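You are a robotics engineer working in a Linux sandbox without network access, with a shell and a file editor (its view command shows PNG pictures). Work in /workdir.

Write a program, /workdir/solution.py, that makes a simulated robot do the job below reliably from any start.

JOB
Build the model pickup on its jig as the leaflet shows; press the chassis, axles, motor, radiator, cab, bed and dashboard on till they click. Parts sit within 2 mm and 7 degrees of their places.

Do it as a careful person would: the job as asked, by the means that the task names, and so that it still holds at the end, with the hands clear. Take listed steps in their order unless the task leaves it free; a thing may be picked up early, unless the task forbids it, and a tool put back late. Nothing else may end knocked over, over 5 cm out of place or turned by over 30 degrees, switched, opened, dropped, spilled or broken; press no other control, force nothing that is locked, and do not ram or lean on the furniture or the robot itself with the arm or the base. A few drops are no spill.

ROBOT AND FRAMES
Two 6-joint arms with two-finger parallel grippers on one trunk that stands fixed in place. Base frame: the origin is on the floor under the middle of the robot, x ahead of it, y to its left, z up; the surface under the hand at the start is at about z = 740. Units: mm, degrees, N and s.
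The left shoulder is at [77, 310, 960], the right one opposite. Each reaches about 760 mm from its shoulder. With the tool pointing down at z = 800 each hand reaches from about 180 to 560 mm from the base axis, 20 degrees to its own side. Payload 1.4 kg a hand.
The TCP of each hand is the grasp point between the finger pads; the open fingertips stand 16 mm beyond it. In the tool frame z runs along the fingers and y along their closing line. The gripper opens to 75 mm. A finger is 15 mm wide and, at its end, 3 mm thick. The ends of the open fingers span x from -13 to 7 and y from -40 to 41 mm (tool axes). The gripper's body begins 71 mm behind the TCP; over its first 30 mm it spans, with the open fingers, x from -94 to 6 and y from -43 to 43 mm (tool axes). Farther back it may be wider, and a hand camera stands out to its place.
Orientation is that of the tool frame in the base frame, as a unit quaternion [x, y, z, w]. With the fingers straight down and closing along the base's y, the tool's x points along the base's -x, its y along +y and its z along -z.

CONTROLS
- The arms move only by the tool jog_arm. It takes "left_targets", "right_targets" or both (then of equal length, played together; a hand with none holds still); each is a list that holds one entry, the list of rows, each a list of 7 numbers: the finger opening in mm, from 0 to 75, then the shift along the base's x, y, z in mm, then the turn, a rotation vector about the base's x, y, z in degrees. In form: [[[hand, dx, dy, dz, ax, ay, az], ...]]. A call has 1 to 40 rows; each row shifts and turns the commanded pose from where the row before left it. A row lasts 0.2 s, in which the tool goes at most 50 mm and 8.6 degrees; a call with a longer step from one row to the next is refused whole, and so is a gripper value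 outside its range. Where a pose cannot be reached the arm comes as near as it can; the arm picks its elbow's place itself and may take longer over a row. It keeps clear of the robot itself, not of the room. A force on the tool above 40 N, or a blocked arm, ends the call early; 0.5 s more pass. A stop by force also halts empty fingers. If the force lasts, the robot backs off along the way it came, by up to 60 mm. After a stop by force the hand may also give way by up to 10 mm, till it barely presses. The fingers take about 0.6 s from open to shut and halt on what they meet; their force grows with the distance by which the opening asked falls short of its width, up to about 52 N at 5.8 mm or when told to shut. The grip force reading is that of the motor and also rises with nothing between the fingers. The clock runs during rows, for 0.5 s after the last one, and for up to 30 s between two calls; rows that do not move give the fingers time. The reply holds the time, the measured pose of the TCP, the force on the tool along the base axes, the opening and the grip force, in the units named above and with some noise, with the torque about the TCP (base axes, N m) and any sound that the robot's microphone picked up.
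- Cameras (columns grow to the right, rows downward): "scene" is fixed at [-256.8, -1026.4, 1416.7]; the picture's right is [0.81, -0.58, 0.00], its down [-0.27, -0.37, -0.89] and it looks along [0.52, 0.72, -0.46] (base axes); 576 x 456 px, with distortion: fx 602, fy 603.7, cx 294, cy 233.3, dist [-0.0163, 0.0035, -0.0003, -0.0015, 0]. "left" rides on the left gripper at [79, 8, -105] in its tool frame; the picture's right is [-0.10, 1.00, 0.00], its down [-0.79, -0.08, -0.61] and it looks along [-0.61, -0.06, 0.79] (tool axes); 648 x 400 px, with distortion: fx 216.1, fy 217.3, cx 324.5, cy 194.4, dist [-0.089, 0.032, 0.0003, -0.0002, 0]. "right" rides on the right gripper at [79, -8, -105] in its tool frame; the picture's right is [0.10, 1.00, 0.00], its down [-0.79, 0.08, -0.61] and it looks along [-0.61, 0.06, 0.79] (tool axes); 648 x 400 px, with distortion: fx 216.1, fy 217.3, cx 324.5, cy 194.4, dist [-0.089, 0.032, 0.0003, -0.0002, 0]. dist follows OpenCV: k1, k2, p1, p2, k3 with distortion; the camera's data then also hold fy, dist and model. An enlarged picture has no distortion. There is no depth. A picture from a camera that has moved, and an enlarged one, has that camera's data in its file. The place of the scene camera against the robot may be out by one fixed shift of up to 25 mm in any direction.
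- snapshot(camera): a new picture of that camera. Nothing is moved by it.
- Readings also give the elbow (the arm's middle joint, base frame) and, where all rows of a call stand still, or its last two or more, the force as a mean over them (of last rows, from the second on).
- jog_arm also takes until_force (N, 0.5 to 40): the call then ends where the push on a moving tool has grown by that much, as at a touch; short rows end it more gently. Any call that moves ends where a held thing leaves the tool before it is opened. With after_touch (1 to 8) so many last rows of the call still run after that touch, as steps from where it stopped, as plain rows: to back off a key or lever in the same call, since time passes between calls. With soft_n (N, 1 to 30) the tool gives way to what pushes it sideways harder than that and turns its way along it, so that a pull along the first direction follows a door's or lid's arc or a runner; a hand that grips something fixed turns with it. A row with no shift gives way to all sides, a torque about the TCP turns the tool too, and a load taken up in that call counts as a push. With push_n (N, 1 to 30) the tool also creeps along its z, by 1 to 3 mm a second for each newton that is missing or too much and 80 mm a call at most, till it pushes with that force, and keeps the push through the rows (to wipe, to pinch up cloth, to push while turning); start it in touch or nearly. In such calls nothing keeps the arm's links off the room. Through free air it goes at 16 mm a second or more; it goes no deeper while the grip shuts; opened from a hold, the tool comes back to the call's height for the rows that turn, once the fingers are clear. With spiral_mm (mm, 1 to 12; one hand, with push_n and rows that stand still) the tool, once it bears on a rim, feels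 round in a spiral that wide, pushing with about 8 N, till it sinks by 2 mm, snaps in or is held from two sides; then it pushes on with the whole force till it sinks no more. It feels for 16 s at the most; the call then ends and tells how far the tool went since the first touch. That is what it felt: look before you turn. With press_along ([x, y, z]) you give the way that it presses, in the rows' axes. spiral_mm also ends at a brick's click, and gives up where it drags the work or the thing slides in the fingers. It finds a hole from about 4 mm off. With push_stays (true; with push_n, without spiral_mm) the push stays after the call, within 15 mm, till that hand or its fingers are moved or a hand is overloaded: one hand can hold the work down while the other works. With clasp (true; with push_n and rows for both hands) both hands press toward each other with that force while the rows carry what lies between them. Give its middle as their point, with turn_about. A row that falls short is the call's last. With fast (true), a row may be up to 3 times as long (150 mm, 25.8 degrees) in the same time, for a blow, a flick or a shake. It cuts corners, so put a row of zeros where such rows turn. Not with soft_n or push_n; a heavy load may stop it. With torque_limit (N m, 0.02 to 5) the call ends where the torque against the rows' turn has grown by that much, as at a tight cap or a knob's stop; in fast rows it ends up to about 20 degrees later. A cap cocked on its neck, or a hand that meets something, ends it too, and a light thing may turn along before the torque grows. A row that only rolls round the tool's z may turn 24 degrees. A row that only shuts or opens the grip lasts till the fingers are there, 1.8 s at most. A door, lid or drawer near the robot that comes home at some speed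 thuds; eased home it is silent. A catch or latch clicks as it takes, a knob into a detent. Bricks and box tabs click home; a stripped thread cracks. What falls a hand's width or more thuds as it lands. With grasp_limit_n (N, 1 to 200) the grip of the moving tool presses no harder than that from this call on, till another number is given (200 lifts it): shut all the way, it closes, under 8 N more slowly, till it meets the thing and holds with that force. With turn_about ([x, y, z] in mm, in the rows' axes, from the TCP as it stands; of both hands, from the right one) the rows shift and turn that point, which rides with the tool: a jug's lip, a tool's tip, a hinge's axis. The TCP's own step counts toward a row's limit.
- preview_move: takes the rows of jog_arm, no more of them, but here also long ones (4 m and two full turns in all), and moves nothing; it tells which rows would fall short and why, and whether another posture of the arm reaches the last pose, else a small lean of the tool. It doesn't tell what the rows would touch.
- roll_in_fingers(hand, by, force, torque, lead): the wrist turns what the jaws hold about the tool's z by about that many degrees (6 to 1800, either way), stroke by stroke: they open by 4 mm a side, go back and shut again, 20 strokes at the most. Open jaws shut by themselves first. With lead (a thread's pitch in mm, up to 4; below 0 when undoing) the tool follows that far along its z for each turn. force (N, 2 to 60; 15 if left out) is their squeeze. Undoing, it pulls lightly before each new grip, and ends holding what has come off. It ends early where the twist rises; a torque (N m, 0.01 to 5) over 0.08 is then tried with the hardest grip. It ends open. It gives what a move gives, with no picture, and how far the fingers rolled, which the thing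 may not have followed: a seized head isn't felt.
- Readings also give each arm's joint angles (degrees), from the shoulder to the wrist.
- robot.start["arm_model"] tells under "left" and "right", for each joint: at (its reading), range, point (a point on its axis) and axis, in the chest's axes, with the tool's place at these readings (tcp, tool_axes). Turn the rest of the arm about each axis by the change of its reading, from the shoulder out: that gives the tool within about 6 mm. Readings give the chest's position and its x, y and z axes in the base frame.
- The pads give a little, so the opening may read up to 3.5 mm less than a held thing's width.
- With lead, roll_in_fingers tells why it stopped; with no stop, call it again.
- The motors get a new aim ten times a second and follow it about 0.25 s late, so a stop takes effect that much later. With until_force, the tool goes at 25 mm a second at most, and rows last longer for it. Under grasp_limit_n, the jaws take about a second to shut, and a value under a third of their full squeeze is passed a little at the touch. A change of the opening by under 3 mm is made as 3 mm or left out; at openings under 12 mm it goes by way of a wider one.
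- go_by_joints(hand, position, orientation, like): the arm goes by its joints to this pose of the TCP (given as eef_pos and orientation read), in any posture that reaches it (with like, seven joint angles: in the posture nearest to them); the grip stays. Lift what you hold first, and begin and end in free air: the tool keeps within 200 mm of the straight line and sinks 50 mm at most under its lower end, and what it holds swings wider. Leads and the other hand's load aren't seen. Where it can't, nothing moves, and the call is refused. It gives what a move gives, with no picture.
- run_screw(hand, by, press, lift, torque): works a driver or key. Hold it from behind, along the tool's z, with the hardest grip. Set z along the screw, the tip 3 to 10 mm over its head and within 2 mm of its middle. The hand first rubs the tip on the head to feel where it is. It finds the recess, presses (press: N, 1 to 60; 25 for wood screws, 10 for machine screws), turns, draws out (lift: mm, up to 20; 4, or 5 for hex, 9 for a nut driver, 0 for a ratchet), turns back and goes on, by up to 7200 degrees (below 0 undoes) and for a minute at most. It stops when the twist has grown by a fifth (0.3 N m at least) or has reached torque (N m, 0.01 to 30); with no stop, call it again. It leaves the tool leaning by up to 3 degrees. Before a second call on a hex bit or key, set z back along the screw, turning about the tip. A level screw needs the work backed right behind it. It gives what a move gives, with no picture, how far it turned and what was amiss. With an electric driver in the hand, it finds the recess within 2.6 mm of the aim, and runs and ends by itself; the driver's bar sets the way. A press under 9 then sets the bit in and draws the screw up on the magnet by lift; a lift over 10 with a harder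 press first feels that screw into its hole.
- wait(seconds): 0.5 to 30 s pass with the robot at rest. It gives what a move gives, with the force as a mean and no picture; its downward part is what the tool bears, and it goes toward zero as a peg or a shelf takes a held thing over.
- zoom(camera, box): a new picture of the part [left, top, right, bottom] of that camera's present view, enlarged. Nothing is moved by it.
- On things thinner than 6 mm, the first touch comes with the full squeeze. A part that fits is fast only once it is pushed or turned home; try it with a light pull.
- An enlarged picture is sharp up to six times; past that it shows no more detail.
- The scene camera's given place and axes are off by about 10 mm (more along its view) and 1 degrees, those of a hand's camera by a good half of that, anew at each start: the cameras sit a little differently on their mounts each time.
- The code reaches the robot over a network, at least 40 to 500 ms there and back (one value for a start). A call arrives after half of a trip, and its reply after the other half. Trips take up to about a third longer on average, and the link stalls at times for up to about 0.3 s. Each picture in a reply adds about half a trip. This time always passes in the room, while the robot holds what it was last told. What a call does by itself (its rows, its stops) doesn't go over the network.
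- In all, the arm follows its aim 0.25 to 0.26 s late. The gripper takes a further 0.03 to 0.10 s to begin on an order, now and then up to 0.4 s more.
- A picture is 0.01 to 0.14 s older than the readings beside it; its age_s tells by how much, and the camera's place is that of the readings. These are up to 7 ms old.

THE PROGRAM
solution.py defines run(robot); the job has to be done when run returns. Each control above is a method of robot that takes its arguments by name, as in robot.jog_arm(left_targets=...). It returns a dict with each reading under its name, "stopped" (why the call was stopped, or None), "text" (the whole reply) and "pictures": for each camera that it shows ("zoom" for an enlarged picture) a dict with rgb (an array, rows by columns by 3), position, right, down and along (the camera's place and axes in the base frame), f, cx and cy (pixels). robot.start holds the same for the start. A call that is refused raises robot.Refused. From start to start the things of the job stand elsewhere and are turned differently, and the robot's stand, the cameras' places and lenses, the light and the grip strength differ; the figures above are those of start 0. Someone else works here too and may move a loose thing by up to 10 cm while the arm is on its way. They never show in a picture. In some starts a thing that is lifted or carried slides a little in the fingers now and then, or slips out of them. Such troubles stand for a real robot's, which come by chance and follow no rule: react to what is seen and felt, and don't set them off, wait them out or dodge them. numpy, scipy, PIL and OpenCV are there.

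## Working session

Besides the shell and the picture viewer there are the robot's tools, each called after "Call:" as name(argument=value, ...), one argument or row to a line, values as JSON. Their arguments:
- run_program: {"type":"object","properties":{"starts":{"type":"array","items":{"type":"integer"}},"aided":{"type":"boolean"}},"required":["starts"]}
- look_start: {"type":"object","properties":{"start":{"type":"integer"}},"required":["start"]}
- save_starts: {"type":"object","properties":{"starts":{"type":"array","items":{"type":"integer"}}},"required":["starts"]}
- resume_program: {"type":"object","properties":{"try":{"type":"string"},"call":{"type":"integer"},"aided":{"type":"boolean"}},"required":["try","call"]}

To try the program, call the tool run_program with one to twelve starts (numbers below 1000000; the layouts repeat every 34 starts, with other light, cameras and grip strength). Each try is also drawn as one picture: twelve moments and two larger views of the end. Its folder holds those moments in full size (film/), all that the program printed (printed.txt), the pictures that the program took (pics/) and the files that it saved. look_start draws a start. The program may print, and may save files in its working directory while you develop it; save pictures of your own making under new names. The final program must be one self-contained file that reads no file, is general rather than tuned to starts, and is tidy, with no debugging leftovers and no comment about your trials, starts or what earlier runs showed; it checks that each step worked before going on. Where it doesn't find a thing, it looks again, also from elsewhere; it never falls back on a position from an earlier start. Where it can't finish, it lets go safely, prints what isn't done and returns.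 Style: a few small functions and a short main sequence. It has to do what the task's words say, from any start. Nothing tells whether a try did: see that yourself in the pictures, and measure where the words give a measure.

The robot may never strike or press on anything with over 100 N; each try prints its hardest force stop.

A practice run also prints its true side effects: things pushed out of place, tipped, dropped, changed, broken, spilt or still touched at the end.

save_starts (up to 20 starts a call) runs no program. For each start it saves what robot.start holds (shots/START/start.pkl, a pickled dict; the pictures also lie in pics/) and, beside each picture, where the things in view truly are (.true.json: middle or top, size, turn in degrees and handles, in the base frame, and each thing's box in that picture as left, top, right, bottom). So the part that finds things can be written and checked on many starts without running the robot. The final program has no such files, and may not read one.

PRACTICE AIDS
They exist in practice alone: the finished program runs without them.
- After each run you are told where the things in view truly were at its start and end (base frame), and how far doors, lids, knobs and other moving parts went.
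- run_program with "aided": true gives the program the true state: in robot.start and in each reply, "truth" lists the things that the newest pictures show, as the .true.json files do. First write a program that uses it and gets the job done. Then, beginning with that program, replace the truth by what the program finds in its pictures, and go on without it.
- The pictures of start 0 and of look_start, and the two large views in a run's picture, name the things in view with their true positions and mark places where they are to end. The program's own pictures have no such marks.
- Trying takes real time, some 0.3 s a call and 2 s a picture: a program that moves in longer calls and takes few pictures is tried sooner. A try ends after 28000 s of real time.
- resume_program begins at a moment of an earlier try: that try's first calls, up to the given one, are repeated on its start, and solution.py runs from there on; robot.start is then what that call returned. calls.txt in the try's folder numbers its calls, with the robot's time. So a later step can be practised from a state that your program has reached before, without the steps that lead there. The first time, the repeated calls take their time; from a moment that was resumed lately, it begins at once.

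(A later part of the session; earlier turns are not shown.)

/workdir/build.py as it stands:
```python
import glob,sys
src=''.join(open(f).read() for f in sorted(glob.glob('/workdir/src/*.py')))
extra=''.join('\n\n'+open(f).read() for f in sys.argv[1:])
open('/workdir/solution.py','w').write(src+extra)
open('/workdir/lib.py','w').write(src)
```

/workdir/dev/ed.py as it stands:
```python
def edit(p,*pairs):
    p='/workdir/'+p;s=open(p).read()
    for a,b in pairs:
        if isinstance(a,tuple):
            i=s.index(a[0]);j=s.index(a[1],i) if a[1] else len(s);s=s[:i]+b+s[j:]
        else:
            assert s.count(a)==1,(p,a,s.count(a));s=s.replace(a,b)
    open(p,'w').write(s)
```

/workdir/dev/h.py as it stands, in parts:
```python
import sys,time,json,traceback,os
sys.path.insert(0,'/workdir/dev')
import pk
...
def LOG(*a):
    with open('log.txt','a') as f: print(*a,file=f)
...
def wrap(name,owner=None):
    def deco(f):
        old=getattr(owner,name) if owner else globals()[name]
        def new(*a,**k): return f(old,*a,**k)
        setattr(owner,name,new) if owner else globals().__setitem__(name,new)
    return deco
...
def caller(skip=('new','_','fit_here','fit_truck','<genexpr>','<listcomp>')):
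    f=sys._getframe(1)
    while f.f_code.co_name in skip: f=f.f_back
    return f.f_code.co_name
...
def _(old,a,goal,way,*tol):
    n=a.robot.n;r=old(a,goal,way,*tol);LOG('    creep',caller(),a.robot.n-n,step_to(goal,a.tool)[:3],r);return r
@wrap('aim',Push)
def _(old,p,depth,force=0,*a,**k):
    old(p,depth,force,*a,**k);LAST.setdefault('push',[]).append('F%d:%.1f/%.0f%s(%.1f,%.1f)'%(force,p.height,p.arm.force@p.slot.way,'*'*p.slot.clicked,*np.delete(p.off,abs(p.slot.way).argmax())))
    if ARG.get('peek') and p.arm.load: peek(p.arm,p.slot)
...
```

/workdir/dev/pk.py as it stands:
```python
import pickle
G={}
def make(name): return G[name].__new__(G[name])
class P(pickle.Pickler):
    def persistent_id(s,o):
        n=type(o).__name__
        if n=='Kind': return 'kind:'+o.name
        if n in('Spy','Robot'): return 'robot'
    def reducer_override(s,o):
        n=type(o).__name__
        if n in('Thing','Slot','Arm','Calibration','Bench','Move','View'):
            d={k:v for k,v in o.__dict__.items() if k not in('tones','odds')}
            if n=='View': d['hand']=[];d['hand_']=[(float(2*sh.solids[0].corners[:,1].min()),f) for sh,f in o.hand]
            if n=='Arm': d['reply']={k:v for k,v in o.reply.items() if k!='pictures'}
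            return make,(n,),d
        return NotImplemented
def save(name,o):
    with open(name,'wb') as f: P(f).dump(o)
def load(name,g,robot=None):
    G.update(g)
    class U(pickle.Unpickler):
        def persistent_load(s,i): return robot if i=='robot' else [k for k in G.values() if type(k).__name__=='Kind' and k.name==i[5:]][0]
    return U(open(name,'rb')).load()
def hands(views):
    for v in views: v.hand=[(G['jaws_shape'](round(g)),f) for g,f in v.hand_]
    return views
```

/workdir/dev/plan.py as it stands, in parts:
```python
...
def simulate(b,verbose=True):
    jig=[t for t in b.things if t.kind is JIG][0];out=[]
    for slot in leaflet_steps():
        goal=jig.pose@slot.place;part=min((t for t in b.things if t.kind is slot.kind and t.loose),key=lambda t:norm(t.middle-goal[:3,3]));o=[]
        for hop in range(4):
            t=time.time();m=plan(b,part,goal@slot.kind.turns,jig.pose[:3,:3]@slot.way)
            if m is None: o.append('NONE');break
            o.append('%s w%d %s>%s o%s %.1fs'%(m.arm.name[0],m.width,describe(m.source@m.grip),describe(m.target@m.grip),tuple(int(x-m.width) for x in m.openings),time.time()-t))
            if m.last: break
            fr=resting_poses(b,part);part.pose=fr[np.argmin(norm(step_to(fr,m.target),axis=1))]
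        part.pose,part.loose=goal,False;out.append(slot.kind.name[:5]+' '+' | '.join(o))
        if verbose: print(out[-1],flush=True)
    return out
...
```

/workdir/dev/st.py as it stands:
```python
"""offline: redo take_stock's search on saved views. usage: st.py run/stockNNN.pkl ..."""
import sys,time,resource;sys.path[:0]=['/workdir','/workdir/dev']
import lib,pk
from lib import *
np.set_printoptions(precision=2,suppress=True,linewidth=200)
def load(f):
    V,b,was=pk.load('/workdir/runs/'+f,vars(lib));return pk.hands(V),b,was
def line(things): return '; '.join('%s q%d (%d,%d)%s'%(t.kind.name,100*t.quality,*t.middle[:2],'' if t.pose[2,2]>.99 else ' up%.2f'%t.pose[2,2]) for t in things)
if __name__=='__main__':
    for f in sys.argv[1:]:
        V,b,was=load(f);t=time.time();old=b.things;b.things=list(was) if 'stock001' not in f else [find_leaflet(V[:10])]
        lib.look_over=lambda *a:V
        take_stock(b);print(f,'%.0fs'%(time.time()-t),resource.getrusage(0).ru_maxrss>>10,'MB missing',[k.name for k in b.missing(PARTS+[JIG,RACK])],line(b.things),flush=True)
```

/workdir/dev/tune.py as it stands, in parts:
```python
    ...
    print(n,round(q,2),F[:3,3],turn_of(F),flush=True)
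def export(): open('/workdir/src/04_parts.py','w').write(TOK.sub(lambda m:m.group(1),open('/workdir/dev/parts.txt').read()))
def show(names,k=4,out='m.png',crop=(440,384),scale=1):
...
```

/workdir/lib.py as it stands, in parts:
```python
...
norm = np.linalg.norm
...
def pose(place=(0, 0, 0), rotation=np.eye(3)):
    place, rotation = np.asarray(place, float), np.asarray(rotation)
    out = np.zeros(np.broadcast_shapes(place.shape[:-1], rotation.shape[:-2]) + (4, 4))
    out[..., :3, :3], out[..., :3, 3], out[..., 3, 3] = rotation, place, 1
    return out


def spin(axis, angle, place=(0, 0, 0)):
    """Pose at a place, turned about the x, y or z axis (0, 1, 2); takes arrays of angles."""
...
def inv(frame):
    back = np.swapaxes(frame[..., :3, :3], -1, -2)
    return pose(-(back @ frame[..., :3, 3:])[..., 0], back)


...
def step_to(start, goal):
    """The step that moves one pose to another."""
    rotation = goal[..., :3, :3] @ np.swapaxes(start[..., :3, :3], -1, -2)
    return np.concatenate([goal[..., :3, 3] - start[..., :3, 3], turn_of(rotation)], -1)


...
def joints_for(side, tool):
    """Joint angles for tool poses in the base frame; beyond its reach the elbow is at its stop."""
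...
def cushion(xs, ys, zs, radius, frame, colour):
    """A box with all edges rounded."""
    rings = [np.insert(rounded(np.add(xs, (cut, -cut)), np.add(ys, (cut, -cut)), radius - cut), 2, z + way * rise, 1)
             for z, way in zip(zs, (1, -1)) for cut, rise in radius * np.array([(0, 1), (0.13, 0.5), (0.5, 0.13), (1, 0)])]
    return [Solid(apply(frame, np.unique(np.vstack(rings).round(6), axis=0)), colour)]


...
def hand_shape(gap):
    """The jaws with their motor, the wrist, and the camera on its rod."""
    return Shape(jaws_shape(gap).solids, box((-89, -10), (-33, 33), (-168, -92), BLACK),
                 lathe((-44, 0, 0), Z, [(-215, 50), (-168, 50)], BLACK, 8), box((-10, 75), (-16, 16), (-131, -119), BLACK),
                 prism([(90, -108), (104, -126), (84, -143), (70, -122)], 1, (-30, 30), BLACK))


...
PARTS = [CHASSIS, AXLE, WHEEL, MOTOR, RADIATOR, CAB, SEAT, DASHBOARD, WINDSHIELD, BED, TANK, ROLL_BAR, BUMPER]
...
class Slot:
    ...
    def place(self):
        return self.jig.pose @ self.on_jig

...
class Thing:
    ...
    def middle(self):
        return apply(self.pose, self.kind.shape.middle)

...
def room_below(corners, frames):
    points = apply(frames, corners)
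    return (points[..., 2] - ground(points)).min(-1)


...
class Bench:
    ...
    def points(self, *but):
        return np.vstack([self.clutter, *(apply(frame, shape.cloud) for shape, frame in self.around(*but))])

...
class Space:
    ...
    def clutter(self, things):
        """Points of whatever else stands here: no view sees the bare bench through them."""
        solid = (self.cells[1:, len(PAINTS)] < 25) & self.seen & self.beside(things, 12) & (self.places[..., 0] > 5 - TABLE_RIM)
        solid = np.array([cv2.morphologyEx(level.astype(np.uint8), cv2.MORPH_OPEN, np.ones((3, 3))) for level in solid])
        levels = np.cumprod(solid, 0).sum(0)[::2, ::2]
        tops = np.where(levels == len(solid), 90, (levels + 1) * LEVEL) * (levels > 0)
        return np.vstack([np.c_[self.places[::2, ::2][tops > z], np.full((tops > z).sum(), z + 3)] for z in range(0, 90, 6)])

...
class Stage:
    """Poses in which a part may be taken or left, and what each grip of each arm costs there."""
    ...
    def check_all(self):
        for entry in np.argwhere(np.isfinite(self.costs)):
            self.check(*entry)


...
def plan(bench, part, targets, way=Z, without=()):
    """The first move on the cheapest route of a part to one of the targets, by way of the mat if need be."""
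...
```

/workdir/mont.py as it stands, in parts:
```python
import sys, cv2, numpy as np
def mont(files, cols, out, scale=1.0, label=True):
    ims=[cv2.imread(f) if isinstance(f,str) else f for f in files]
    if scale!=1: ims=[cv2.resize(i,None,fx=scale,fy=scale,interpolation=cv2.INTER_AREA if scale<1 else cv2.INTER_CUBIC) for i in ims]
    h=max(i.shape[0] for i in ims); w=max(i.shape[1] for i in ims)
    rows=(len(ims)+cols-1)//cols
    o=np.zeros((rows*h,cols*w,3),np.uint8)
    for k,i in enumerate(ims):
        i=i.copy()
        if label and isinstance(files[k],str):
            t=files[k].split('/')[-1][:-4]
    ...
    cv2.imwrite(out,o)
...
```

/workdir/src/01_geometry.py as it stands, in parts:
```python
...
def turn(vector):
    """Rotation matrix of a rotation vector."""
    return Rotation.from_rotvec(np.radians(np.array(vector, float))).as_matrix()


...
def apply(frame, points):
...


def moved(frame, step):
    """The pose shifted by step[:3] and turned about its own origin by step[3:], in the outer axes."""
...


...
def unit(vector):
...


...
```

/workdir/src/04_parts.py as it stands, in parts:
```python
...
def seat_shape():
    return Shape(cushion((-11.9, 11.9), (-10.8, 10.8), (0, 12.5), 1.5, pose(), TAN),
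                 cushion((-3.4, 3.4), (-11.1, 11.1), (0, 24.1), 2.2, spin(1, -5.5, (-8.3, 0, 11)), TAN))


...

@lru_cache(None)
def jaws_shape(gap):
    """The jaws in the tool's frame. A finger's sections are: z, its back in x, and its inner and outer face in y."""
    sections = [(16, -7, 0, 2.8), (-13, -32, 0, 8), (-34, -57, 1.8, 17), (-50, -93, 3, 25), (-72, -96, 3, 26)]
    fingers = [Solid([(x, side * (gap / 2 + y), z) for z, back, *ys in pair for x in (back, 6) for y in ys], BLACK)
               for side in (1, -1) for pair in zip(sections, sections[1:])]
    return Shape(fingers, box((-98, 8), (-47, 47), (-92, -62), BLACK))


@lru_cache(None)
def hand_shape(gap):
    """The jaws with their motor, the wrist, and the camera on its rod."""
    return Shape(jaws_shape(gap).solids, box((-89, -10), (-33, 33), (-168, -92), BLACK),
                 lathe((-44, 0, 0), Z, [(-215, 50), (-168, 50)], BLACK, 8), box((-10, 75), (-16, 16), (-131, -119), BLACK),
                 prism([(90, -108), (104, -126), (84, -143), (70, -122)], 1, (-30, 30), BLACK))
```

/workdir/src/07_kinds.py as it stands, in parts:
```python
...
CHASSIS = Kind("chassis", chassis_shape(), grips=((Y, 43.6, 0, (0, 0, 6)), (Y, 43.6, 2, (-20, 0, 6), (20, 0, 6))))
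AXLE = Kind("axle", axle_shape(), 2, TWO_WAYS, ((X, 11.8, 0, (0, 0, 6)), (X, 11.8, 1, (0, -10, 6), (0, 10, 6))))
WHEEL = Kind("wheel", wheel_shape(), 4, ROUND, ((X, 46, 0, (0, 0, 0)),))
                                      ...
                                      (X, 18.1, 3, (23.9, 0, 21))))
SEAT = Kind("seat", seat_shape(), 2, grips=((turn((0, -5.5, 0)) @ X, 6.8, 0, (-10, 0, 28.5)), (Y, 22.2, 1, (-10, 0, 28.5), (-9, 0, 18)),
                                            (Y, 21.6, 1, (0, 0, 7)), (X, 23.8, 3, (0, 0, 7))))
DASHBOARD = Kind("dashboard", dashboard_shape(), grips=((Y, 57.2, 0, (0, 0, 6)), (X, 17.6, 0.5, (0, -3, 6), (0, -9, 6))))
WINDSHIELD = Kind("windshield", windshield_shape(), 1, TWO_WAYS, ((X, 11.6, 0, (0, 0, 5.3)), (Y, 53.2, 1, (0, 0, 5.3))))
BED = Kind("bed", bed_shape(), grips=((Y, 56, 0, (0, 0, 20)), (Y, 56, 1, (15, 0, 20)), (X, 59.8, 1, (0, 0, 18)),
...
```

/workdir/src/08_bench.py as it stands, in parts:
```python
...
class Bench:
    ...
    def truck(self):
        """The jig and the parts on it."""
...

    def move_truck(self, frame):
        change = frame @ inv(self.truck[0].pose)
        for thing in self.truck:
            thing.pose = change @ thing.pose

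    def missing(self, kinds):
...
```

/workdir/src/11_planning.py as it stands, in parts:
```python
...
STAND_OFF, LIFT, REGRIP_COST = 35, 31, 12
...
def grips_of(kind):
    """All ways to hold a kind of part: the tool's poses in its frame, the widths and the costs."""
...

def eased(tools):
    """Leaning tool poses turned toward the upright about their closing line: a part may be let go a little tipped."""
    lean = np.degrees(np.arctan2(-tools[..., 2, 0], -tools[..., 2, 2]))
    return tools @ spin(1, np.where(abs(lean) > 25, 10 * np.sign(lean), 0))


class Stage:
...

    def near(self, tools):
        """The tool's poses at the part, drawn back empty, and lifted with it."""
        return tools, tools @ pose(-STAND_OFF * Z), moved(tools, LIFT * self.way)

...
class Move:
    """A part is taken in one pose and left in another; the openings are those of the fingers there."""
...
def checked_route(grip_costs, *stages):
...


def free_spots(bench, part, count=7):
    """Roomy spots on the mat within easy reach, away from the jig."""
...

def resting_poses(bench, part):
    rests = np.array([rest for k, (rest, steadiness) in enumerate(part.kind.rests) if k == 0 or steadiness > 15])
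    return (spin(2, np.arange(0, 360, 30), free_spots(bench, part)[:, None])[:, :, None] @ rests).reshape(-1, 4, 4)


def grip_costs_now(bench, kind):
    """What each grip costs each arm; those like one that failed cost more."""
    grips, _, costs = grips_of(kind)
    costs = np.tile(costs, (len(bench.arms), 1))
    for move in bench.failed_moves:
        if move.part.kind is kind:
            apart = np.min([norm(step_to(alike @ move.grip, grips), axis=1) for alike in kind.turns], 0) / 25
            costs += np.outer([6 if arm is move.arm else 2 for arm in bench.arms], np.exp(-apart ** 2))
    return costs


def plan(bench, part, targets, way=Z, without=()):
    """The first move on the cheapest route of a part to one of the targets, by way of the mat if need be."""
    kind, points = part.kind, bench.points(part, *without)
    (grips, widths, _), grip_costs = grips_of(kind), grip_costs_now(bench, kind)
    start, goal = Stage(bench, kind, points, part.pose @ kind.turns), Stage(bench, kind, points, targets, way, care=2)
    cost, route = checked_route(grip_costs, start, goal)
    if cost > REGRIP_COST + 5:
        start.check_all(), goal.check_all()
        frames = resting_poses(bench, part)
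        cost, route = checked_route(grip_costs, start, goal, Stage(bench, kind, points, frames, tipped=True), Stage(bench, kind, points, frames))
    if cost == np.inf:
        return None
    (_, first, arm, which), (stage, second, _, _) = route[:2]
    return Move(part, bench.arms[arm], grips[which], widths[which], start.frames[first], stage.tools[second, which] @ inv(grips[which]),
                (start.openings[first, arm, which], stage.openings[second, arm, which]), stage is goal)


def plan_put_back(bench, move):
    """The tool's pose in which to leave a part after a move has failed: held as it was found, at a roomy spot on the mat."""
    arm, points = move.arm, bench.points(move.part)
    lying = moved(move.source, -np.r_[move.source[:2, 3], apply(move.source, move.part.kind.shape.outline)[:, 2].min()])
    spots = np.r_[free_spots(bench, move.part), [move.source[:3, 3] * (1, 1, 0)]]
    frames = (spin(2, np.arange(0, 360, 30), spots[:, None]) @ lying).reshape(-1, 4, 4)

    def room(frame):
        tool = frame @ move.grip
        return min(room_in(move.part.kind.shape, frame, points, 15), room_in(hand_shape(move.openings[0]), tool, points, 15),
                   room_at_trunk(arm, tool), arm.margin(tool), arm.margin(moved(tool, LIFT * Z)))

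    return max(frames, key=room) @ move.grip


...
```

```bash
cd /workdir && cat >> dev/h.py <<'E'
RING=[]
@wrap('play',Arm)
def _(old,a,aims,**o):
    t=a.robot.clock;r=old(a,aims,**o);RING.append('      %d %s rows %d dt %.1f aim %s lead %s off %s F %s'%(a.robot.n,caller(('new','_','through','straight')),len(aims),a.robot.clock-t,joints_for(a.side,a.aim).round(1),np.array2string(a.lead,precision=2),step_to(a.aim,a.reading)[:3],a.force));del RING[:-9];return r
E
cat > /tmp/e.py <<'E'
import sys;sys.path.insert(0,'/workdir/dev')
from ed import edit
edit('dev/h.py',("step_to(goal,a.tool)[:3],r);return r","step_to(goal,a.tool)[:3],r)\n    if not r or a.robot.n-n>5: LOG('\\n'.join(RING[-2-(a.robot.n-n):]))\n    return r"))
edit('src/08_bench.py',("        change = frame @ inv(self.truck[0].pose)\n        for thing in self.truck:\n            thing.pose = change @ thing.pose\n",
"        jig, *parts = self.truck\n        for part in parts:\n            part.pose = frame @ inv(jig.pose) @ part.pose\n        jig.pose = frame\n"))
E
python /tmp/e.py; ls runs/040_start41/s0[01]*; echo '{"state":"040_start41/s0158.pkl","last":0}' > dev/arg.json; python build.py dev/h.py
```

```text
runs/040_start41/s0153.pkl
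```

```bash
cd /workdir && echo '{"state":"040_start41/s0153.pkl","last":0}' > dev/arg.json
```

```text
(no output)
```

Call:
resume_program(
  try="040_start41",
  call=153,
)

```text
start 41: the program ran to its end; ended at 289 s after 60 calls; force stops 0; side effects: none; picture: runs/041_start41/film.png
truly, at the start (base frame, mm): chrome truck bumper middle [325.0, 237.0, 751.0], turned 12.0 degrees; whitewall wheel middle [484.0, 261.0, 773.0], turned -90.0 degrees; whitewall wheel middle [530.0, 261.0, 773.0], turned -90.0 degrees; chrome truck bumper middle [350.0, 35.0, 754.0], turned 164.0 degrees; whitewall wheel middle [576.0, 261.0, 773.0], turned -90.0 degrees; whitewall wheel middle [622.0, 261.0, 773.0], turned -90.0 degrees; tan bucket seat middle [494.0, 1.0, 763.0], turned 91.0 degrees; tan bucket seat middle [589.0, -226.0, 763.0], turned -50.0 degrees; chrome windshield middle [309.0, -181.0, 743.0], turned -11.0 degrees; chrome roll bar middle [465.0, -343.0, 769.0], turned 151.0 degrees; white fuel tank middle [341.0, -362.0, 760.0], turned -34.0 degrees; black chassis middle [423.0, -40.0, 754.0], turned -90.0 degrees; gray axle middle [556.0, 121.0, 751.0], turned 85.0 degrees; gray axle middle [593.0, 199.0, 751.0], turned 105.0 degrees; yellow truck motor middle [478.0, 197.0, 765.0], turned 89.0 degrees; chrome radiator shell middle [434.0, 128.0, 753.0], turned -92.0 degrees
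truly, at the end (base frame, mm): chrome truck bumper middle [325.0, 237.0, 751.0], turned 12.0 degrees; whitewall wheel middle [484.0, 261.0, 773.0], turned -90.0 degrees; whitewall wheel middle [530.0, 261.0, 773.0], turned -90.0 degrees; chrome truck bumper middle [350.0, 35.0, 754.0], turned 164.0 degrees; whitewall wheel middle [576.0, 261.0, 773.0], turned -90.0 degrees; whitewall wheel middle [622.0, 261.0, 773.0], turned -90.0 degrees; tan bucket seat middle [494.0, 1.0, 763.0], turned 91.0 degrees; tan bucket seat middle [589.0, -226.0, 763.0], turned -50.0 degrees; chrome windshield middle [309.0, -181.0, 743.0], turned -11.0 degrees; chrome roll bar middle [465.0, -343.0, 769.0], turned 151.0 degrees; white fuel tank middle [341.0, -362.0, 760.0], turned -34.0 degrees; black chassis middle [553.0, -40.0, 786.0], turned -90.0 degrees; gray axle middle [556.0, 121.0, 751.0], turned 85.0 degrees; gray axle middle [593.0, 199.0, 751.0], turned 105.0 degrees; yellow truck motor middle [478.0, 197.0, 765.0], turned 89.0 degrees; chrome radiator shell middle [434.0, 128.0, 753.0], turned -92.0 degrees
dev stop
```

```bash
cd /workdir && cut -c1-200 runs/041_start41/log.txt | sed -n 6,36p
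```

```text
    fit 4 see_load q0.63 [-0.1  0.4  0.4 -0.2 -0.2  0. ] 
    picked 179 gap 42.6 held [ 0.3  0.1  0.8  0.1  0.1 -0.1]
    fit 5 see_load q0.61 [-0.   0.5 -0.2 -0.1 -0.  -0. ] 
    fit 6 see_truck q0.53 [ 0.   1.  -0.  -0.  -0.  -0.1] at slot [0. 1.] 
    creep enter 6 [1.  0.4 4.1] False
      180 <genexpr> rows 10 dt 2.8 aim [ 21.7  67.9  33.3  66.3  60.3 -61.5] lead [ 0.11 -0.21  0.55 -0.44 -0.38 -0.1 ] off [ 0.7 -2.   0.2] F [-8.3 -2.3 -1.1]
      189 enter rows 2 dt 2.0 aim [ 21.9  68.   33.9  65.5  60.3 -61.5] lead [ 0.22 -0.45  0.63 -0.76 -0.26  0.02] off [-0.3 -3.2 -1.7] F [1.7 0.2 0.1]
      190 creep rows 3 dt 1.3 aim [ 22.1  67.4  35.6  63.8  60.1 -61.5] lead [ 0.22 -0.23 -0.36 -0.36 -0.35  0.07] off [-1.8 -4.1 -4.4] F [ 2.8  1.4 -1. ]
      191 creep rows 6 dt 1.9 aim [ 22.1  67.6  35.   64.   60.  -61.4] lead [ 0.14 -0.33  0.54 -0.98 -0.37  0.17] off [-1.2 -3.2 -1.2] F [1.3 0.3 0.3]
      192 creep rows 6 dt 2.0 aim [ 21.9  67.6  35.3  63.7  60.  -61.4] lead [ 0.09 -0.41  0.44 -0.41 -0.28  0.13] off [-0.  -1.8 -2.1] F [1.5 1.4 0.4]
      193 creep rows 6 dt 1.9 aim [ 21.9  67.5  35.4  64.   60.  -61.4] lead [ 0.   -0.25 -0.37  0.12 -0.25 -0.02] off [-1.2 -1.3 -4.3] F [ 3.2  0.8 -1. ]
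      194 creep rows 6 dt 1.9 aim [ 21.8  67.6  34.9  64.4  60.1 -61.4] lead [-0.03 -0.13 -1.02  0.29 -0.2  -0.12] off [-3.  -1.5 -6.2] F [ 3.8  2.2 -0.6]
      195 creep rows 6 dt 1.9 aim [ 21.8  67.7  34.4  64.7  60.1 -61.5] lead [ 0.02 -0.24  0.32 -0.5  -0.18 -0.24] off [-1.1 -1.1 -1. ] F [1.4 0.3 0.4]
    creep enter 3 [-0.  -0.3  0.8] True
    push enter 211 F0:7.1/-0(0.5,0.1) F7:1.0/4(-0.8,-0.6) F10:0.8/10(0.0,-1.7) F15:-0.3/14(-1.4,-1.9) F20:-0.6/20(-2.3,-2.2) F25:-3.5/24*(-4.6,-3.1)
END call 213 clock 289 real 47 cpu 6 MB 325
```

```bash
cd /workdir && grep "inspect.*windshield" runs/040_start41/log.txt | head -3 | cut -c1-150; cat > dev/pl.py <<'E'
"""why no plan: pl.py RUN sNNNN kindname"""
import sys,glob;sys.path[:0]=['/workdir','/workdir/dev']
from st import *
b,slots,*_=pk.load('runs/%s/%s.pkl'%(sys.argv[1],sys.argv[2]),vars(lib))
part=[t for t in b.things if t.kind.name==sys.argv[3] and t.loose][0];kind=part.kind;print(part.pose.round(2))
for name,pts in (('all',b.points(part)),('no clutter',b.points(part)[len(b.clutter):])):
    S=Stage(b,kind,pts,part.pose@kind.turns);n=np.isfinite(S.costs).sum();S.check_all();print(name,len(S.grips),'down',(S.tools[...,2,2]<-.3).sum(),'reach',n,'roomy',np.isfinite(S.costs).sum(),S.costs.min())
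    for w,a,k in np.argwhere(np.isfinite(S.costs))[:0]: print(a,S.widths[k],S.tools[w,k,:3,2],S.costs[w,a,k])
c=b.clutter[norm(b.clutter[:,:2]-part.middle[:2],axis=1)<80];print(len(c),c.min(0) if len(c) else '',c.max(0) if len(c) else '')
T=S.tools[S.tools[...,2,2]<-.3];print(np.sort(room_below(hand_shape(40).outline,T))[-5:])
E
python dev/pl.py 040_start41 s1035 windshield; cd runs; python ../mont.py /tmp/a.png 2 1 $(ls 040_start41/o/*inspect_windshield*jpg | head -4)
```

```text
  inspect 103 windshield True q0.64 [ -29.1 -140.7   -3.7] up-0.35 [ 1.6  0.6  2.2 -2.  -0.9  2.9] 2 views 8s 
  inspect 104 windshield True q0.66 [ -29.1 -140.8   -3.6] up-0.35 [-0.  -0.1  0.1  0.1 -0.1  0. ] 2 views 10s 
  inspect 105 windshield True q0.66 [ -29.1 -140.7   -3.6] up-0.35 [ 0.   0.1 -0.1 -0.1  0.1 -0. ] 2 views 8s 
[[  -0.35    0.18   -0.92  -14.79]
 [   0.02    0.98    0.18 -143.5 ]
 [   0.94    0.04   -0.35    1.76]
 [   0.      0.      0.      1.  ]]
all 718 down 420 reach 36 roomy 26 0.15156489646203347
no clutter 718 down 420 reach 36 roomy 26 0.15156489646203347
0  
[5.45 6.39 6.39 6.4  6.4 ]
```

View /tmp/a.png

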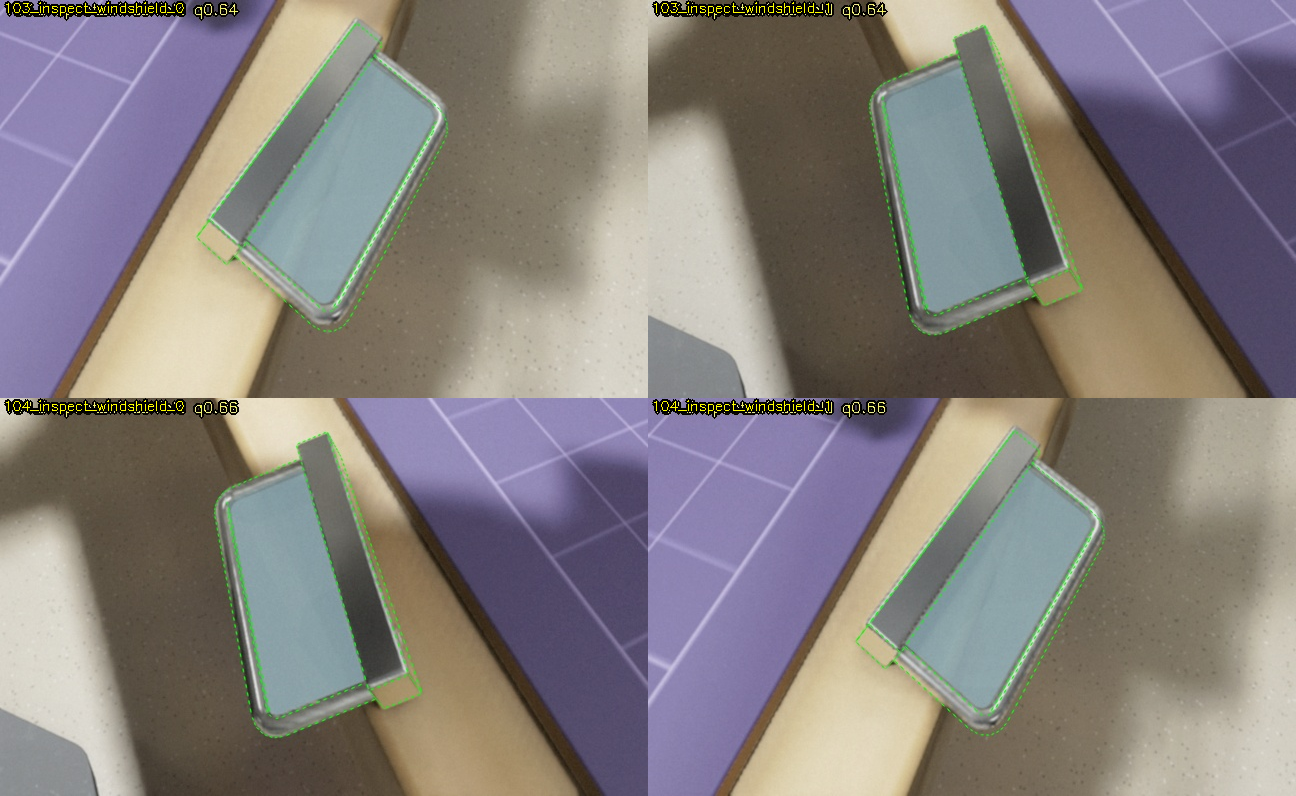

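```bash
cd /workdir && cat > dev/pall.py <<'E'
"""plans for all kinds in all rests: pall.py RUN/sNNNN [kind..]"""
import sys,glob;sys.path[:0]=['/workdir','/workdir/dev']
from st import *
b,slots,*_=pk.load('runs/%s.pkl'%sys.argv[1],vars(lib));b.things=[t for t in b.things if t.kind not in PARTS];b.failed_moves=[]
old=lib.checked_route;L={}
def cr(*a): L['r']=old(*a);return L['r']
lib.checked_route=cr
def d(T): return '%d'%round(np.degrees(np.arctan2(-T[2,0],-T[2,2])))
done=set()
for s in slots:
    k=s.kind
    if k not in done and (len(sys.argv)<3 or k.name in sys.argv[2:]):
        done.add(k);out=[];t=time.time()
        for rest,st in k.rests:
            p=Thing(k,spin(2,40,(60,-150,0))@rest);m=plan(b,p,s.place@k.turns,s.way);c,R=L['r']
            out.append('%s st%d: '%(str(rest[2,:3].round(1)+0).replace(' ',''),st)+('NONE' if m is None else '%d '%c+','.join('w%d %s>%s'%(x[0].widths[x[3]],d(x[0].tools[x[1],x[3]]),d(y[0].tools[y[1],y[3]])) for x,y in zip(R[::2],R[1::2]))))
        print(k.name,'%.0fs'%(time.time()-t),' | '.join(out),flush=True)
    b.things.append(Thing(k,s.place,1,True))
E
export OMP_NUM_THREADS=1 OPENBLAS_NUM_THREADS=1; python dev/pall.py 040_start41/s0153 > /tmp/a.txt & python dev/pall.py 040_start51/s0442 > /tmp/b.txt; wait; cat /tmp/a.txt; echo; grep -E "NONE" /tmp/b.txt | cut -c1-400
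```

```text
chassis 7s [0.0.1.] st76: 7 w43 30>30 | [0.0.-1.] st58: NONE | [0.-1.0.] st12: NONE | [0.1.0.] st12: NONE
axle 5s [0.0.1.] st50: 6 w11 30>30 | [0.0.-1.] st50: NONE | [1.0.0.] st39: NONE
wheel 1s [0.0.1.] st0: 2 w46 20>20 | [0.1.0.] st67: 13 w46 -40>50
motor 16s [0.0.1.] st36: 3 w41 30>30 | [-1.0.-0.1] st20: 35 w43 7>7,w43 -43>50 | [1.0.-0.1] st20: 26 w43 43>-40,w41 30>30 | [-0.60.-0.8] st12: 36 w43 -12>27,w43 -43>50 | [0.60.-0.8] st12: 37 w43 42>-7,w43 -43>50 | [0.0.9-0.4] st10: 27 w41 -43>70 | [0.-0.9-0.4] st10: 25 w41 -43>60,w41 30>30
radiator 6s [0.0.1.] st18: 5 w9 30>30 | [1.0.-0.1] st61: NONE | [-1.0.0.] st60: 38 w35 1>1,w35 39>-40,w9 30>30
cab 33s [0.0.1.] st68: 5 w2 20>20 | [0.10.-1.] st45: 30 w65 40>-40,w2 -50>40 | [-1.0.0.] st21: 20 w60 0>0,w60 -50>40 | [0.-1.0.] st19: 21 w65 40>-40,w60 -20>-20 | [0.1.0.] st19: 14 w2 -40>50 | [1.0.0.] st15: 18 w60 40>-40,w60 -20>-20
seat 19s [0.0.1.] st32: 2 w6 15>15 | [1.0.0.1] st46: 20 w21 37>-40,w6 15>15 | [-0.80.-0.6] st41: NONE | [0.-1.0.] st13: 19 w6 35>-45,w6 15>15 | [0.1.0.] st13: 13 w6 -36>55
dashboard 13s [0.0.1.] st58: 7 w17 30>30 | [-1.0.0.] st28: 26 w57 0>0,w57 50>-40 | [-0.60.-0.8] st23: 31 w57 -2>40,w57 -40>50 | [0.-1.0.] st9: 24 w17 40>-40,w57 -20>-20 | [0.1.0.] st9: NONE | [1.0.30.] st9: 25 w57 40>-40,w57 -20>-20
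windshield 10s [0.0.1.] st36: 8 w11 30>30 | [1.0.-0.2] st14: NONE | [0.1.0.] st11: 18 w11 -41>50
bed 44s [0.0.1.] st70: 7 w2 20>20 | [0.0.-1.] st60: 33 w59 40>-40,w2 -50>40 | [0.1.0.] st19: 22 w2 -40>50 | [0.-1.0.] st19: 23 w59 40>-40,w56 -10>-10 | [-1.0.0.] st19: 34 w56 0>0,w56 40>-40,w56 -10>-10 | [1.0.0.] st17: 22 w56 40>-40,w56 -10>-10
tank 9s [0.0.1.] st30: 2 w38 -10>-10 | [1.0.0.1] st23: 7 w38 43>-40 | [0.1.0.] st11: 14 w20 -40>50 | [0.0.-1.] st8: 26 w38 50>-37,w38 53>-30
roll bar 14s [0.0.1.] st26: 2 w45 -10>-10 | [1.0.-0.1] st43: 17 w45 46>-50
bumper 13s [0.0.1.] st42: 7 w11 30>30 | [1.0.0.] st41: 29 w66 50>-30,w11 20>20 | [-1.0.0.] st24: 40 w11 0>0,w66 40>-40,w11 20>20 | [0.40.-0.9] st24: 46 w66 26>-30,w66 50>-30,w11 20>20

chassis 9s [0.0.1.] st76: 1 w43 0>0 | [0.0.-1.] st58: NONE | [0.-1.0.] st12: NONE | [0.1.0.] st12: NONE
axle 8s [0.0.1.] st50: 5 w11 10>10 | [0.0.-1.] st50: NONE | [1.0.0.] st39: NONE
motor 20s [0.0.1.] st36: 1 w41 10>10 | [-1.0.-0.1] st20: 25 w43 43>-40,w41 0>0 | [1.0.-0.1] st20: 37 w43 27>17,w43 -43>50 | [-0.60.-0.8] st12: 36 w43 -12>27,w43 -43>50 | [0.60.-0.8] st12: 40 w43 2>-37,w43 -43>50 | [0.0.9-0.4] st10: 22 w41 -43>60,w41 10>10 | [0.-0.9-0.4] st10: NONE
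radiator 9s [0.0.1.] st18: 2 w9 10>10 | [1.0.-0.1] st61: NONE | [-1.0.0.] st60: 36 w35 1>1,w35 39>-40,w9 10>10
seat 27s [0.0.1.] st32: 1 w6 -5>-5 | [1.0.0.1] st46: 33 w21 -3>-3,w21 47>-30,w6 4>5 | [-0.80.-0.6] st41: NONE | [0.-1.0.] st13: NONE | [0.1.0.] st13: 13 w6 -36>55
dashboard 19s [0.0.1.] st58: 1 w57 0>0 | [-1.0.0.] st28: 27 w57 0>0,w57 -40>50 | [-0.60.-0.8] st23: 30 w57 -2>40,w57 -40>50 | [0.-1.0.] st9: NONE | [0.1.0.] st9: NONE | [1.0.30.] st9: NONE
windshield 7s [0.0.1.] st36: 3 w53 0>0 | [1.0.-0.2] st14: NONE | [0.1.0.] st11: 16 w11 -41>50
tank 27s [0.0.1.] st30: 1 w38 0>0 | [1.0.0.1] st23: 20 w38 3>3,w38 53>-30 | [0.1.0.] st11: 12 w20 -40>50 | [0.0.-1.] st8: NONE
```

```bash
cd /workdir && cat > /tmp/e.py <<'E'
import sys;sys.path.insert(0,'/workdir/dev')
from ed import edit
edit('src/11_planning.py',(('def eased(tools)','    def near(self'),'''@lru_cache(None)
def releases_of(kind):
    """The steady rests of a kind of part; for each of them and each grip, the tool's pose in which to let it go,
    and the cost. A hand that would lean far lets it go tipped or just above the mat, so that it falls into its rest."""
    rests, steadiness = map(np.array, zip(*[rest for k, rest in enumerate(kind.rests) if k == 0 or rest[1] > 15]))
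    grips = grips_of(kind)[0]
    tools = rests[:, None] @ grips
    tilt = np.clip(lean_of(tools) - 30, 0, np.minimum(0.65 * steadiness, 28)[:, None])
    steps = np.concatenate([0 * tools[..., :3, 3], tilt[..., None] * unit(np.cross(Z, tools[..., :3, 2]))], -1)
    tools = moved(tools, steps.reshape(-1, 6).reshape(steps.shape))
    part, hand = (apply(frames, shape.outline)[..., 2].min(-1) for frames, shape in ((tools @ inv(grips), kind.shape), (tools, hand_shape(40))))
    fall = np.maximum(part - hand + 1.5, 0)
    costs = np.where(fall < 7, fall + tilt / 8 + 20 * tools[..., 2, 1] ** 2, np.inf)
    return rests, moved(tools, (fall - part)[..., None] * Z), costs


def lean_of(tools):
    return np.degrees(np.arccos(-tools[..., 2, 2].clip(-1, 1)))


class Stage:
    """For some poses of a part and all its grips: the tool's poses, and what they cost each arm."""

    def __init__(self, bench, kind, points, tools, costs=0, way=Z, care=1):
        self.arms, self.shape, self.points, self.tools, self.way = bench.arms, kind.shape, points, tools, way
        self.grips, self.widths, _ = grips_of(kind)
        self.costs, self.openings = np.full((len(tools), len(self.arms), len(self.grips)), np.inf), {}
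        lean = lean_of(tools)
        costs = costs + care * ((lean / 35) ** 2 + (lean / 45) ** 4)
        where, which = np.nonzero((lean < 72) & np.isfinite(costs))
        clear = room_below(hand_shape(40).outline, tools[where, which]) > 1.2
        where, which = where[clear], which[clear]
        for k, arm in enumerate(self.arms):
            margin = np.min([arm.margin(near) for near in self.near(tools[where, which])], 0)
            self.costs[where, k, which] = np.where(margin > 2, costs[where, which] + 5 * np.exp(-margin.clip(0) / 5), np.inf)

'''),
(('def resting_poses','def grip_costs_now'),'''def on_the_mat(bench, part, points):
    """The stages in which a part is left at free spots of the mat, and taken up there again."""
    kind, places = part.kind, spin(2, np.arange(0, 360, 30), free_spots(bench, part)[:, None]).reshape(-1, 1, 1, 4, 4)
    rests, tools, costs = releases_of(kind)
    leave, take = ((places @ some).reshape(-1, *tools.shape[1:]) for some in (tools, rests[:, None] @ grips_of(kind)[0]))
    return Stage(bench, kind, points, leave, np.tile(costs, (len(places), 1))), Stage(bench, kind, points, take)


'''),
(('def plan(bench','def plan_put_back'),'''def first_move(bench, part, route, last):
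    (start, first, arm, which), (stage, second, _, _) = route[:2]
    grip = start.grips[which]
    return Move(part, bench.arms[arm], grip, start.widths[which], start.tools[first, which] @ inv(grip), stage.tools[second, which] @ inv(grip),
                (start.openings[first, arm, which], stage.openings[second, arm, which]), last)


def plan(bench, part, slot, without=()):
    """The first move on the cheapest route of a part to a slot, by way of the mat if need be; or None."""
    kind, points = part.kind, bench.points(part, *without)
    grips, grip_costs = kind.turns[:, None] @ grips_of(kind)[0], grip_costs_now(bench, kind)
    start, goal = Stage(bench, kind, points, part.pose @ grips), Stage(bench, kind, points, slot.place @ grips, way=slot.way, care=2)
    cost, route = checked_route(grip_costs, start, goal)
    if cost > REGRIP_COST + 5:
        start.check_all(), goal.check_all()
        cost, route = checked_route(grip_costs, start, goal, *on_the_mat(bench, part, points))
    return first_move(bench, part, route, len(route) == 2) if cost < np.inf else None


def plan_aside(bench, part):
    """A move of a part to a free spot of the mat, or None."""
    kind, points = part.kind, bench.points(part)
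    start = Stage(bench, kind, points, part.pose @ kind.turns[:, None] @ grips_of(kind)[0])
    start.check_all()
    cost, route = checked_route(grip_costs_now(bench, kind), start, on_the_mat(bench, part, points)[0])
    return first_move(bench, part, route, False) if cost < np.inf else None


'''))
edit('src/01_geometry.py',('''    return Rotation.from_rotvec(np.radians(np.array(vector, float))).as_matrix()''','''    return Rotation.from_rotvec(np.radians(vector).reshape(-1, 3)).as_matrix().reshape(*np.shape(vector), 3)'''))
edit('src/11_planning.py',('''    steps = np.concatenate([0 * tools[..., :3, 3], tilt[..., None] * unit(np.cross(Z, tools[..., :3, 2]))], -1)
    tools = moved(tools, steps.reshape(-1, 6).reshape(steps.shape))
''','''    tools = pose(rotation=turn(tilt[..., None] * unit(np.cross(Z, tools[..., :3, 2])))) @ tools
'''))
edit('src/04_parts.py',("cushion((-11.9, 11.9), (-10.8, 10.8)","cushion((-11.9, 11.9), (-11, 11)"),("cushion((-3.4, 3.4), (-11.1, 11.1)","cushion((-3.4, 3.4), (-11, 11)"))
edit('src/07_kinds.py',("(Y, 22.2, 1, (-10, 0, 28.5), (-9, 0, 18)),\n                                            (Y, 21.6, 1, (0, 0, 7)), (X, 23.8, 3, (0, 0, 7))))","(X, 23.8, 3, (0, 0, 7)),\n                                            (Y, 22, 1, (-10, 0, 28.5), (-9, 0, 18), (0, 0, 7)), (Z, 12.5, 3, (4, 0, 6.2))))"),
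("((X, 11.6, 0, (0, 0, 5.3)), (Y, 53.2, 1, (0, 0, 5.3))))","((X, 11.6, 0, (0, 0, 5.3)), (Y, 53.2, 1, (0, 0, 5.3)),\n                                                                  (Y, 52.6, 4, (0, 0, 14))))"),
("(X, 11.8, 1, (0, -10, 6), (0, 10, 6))))","(X, 11.8, 1, (0, -10, 6), (0, 10, 6)), (Z, 9.8, 1, (0, 0, 4.9))))"))
edit('dev/pall.py',("plan(b,p,s.place@k.turns,s.way)","plan(b,p,s)"),("def d(T): return '%d'%round(np.degrees(np.arctan2(-T[2,0],-T[2,2])))","def d(T): return '%d'%round(np.degrees(np.arctan2(-T[2,0],-T[2,2])))+('s%d'%np.degrees(np.arcsin(T[2,1])) if abs(T[2,1])>.15 else '')"))
E
python /tmp/e.py; python build.py dev/h.py; export OMP_NUM_THREADS=1 OPENBLAS_NUM_THREADS=1; python dev/pall.py 040_start41/s0153 > /tmp/a.txt & /usr/bin/time -f %MKB python dev/pall.py 040_start51/s0442 > /tmp/b.txt; wait; cat /tmp/a.txt; echo; grep -E "NONE" /tmp/b.txt | cut -c1-400
```

```text
chassis 6s [0.0.1.] st76: 7 w43 30>30 | [0.0.-1.] st58: NONE | [0.-1.0.] st12: NONE | [0.1.0.] st12: NONE
axle 7s [0.0.1.] st50: 6 w11 30>30 | [0.0.-1.] st50: 97 w11 -30>0s-64,w9 -40>0s62,w11 20>20 | [1.0.0.] st39: 50 w9 50>0s-62,w11 20>20
wheel 1s [0.0.1.] st0: 2 w46 20>20s14 | [0.1.0.] st67: 13 w46 -40>50
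motor 12s [0.0.1.] st36: 3 w41 30>30 | [-1.0.-0.1] st20: 31 w43 -13>57,w41 30>30 | [1.0.-0.1] st20: 27 w43 33>-37,w41 30>30 | [-0.60.-0.8] st12: 37 w43 -12>30,w43 -43>50 | [0.60.-0.8] st12: 37 w43 42>-7,w43 -43>50 | [0.0.9-0.4] st10: 25 w41 -33>57,w41 30>30 | [0.-0.9-0.4] st10: 24 w41 -43>47,w41 30>30
radiator 5s [0.0.1.] st18: 5 w9 30>30 | [1.0.-0.1] st61: NONE | [-1.0.0.] st60: 40 w35 1>1,w35 39>-38,w9 30>30
cab 25s [0.0.1.] st68: 5 w2 20>20 | [0.10.-1.] st45: 32 w65 40>-37,w2 -50>40 | [-1.0.0.] st21: 20 w60 0>0,w60 -50>40 | [0.-1.0.] st19: 23 w65 40>-30,w60 -20>-20 | [0.1.0.] st19: 14 w2 -40>50 | [1.0.0.] st15: 20 w60 40>-30,w60 -20>-20
seat 20s [0.0.1.] st33: 2 w6 15>15 | [1.0.0.1] st46: 21 w22 37>-30,w6 15>15 | [-0.80.-0.6] st41: 59 w22 40>0s66,w6 -35>55 | [0.1.0.] st36: 13 w6 -35>55 | [0.-1.0.] st36: 20 w6 34>-34,w6 15>15
dashboard 14s [0.0.1.] st58: 7 w17 30>30 | [-1.0.0.] st28: 26 w57 0>0,w57 50>-40 | [-0.60.-0.8] st23: 31 w57 -2>32,w57 -40>50 | [0.-1.0.] st9: 24 w17 40>-30,w57 -20>-20 | [0.1.0.] st9: 61 w17 -40>34s30,w57 22>-30,w57 50>-40 | [1.0.30.] st9: 25 w57 30s14>-32,w57 -20>-20
windshield 13s [0.0.1.] st36: 8 w11 30>30 | [1.0.-0.2] st14: 28 w53 41>-36,w53 -20>-20 | [0.1.0.] st11: 18 w11 -41>50
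bed 30s [0.0.1.] st70: 7 w2 20>20 | [0.0.-1.] st60: 34 w59 40>-37,w2 -50>40 | [0.1.0.] st19: 22 w2 -40>50 | [0.-1.0.] st19: 24 w59 40>-30,w56 -10>-10 | [-1.0.0.] st19: 26 w56 -10>52,w56 -10>-10 | [1.0.0.] st17: 23 w56 40>-30,w56 -10>-10
tank 7s [0.0.1.] st30: 2 w38 -10>-10 | [1.0.0.1] st23: 7 w38 43>-40 | [0.1.0.] st11: 14 w20 -40>50 | [0.0.-1.] st8: 27 w38 50>-32,w38 53>-30
roll bar 10s [0.0.1.] st26: 2 w45 -10>-10 | [1.0.-0.1] st43: 17 w45 46>-50
bumper 10s [0.0.1.] st42: 7 w11 30>30 | [1.0.0.] st41: 27 w66 30>-32,w11 20>20 | [-1.0.0.] st24: 29 w66 -10>52,w11 20>20 | [0.40.-0.9] st24: 45 w66 36>-30,w66 -30>32,w11 20>20
bash: /usr/bin/time: No such file or directory
```

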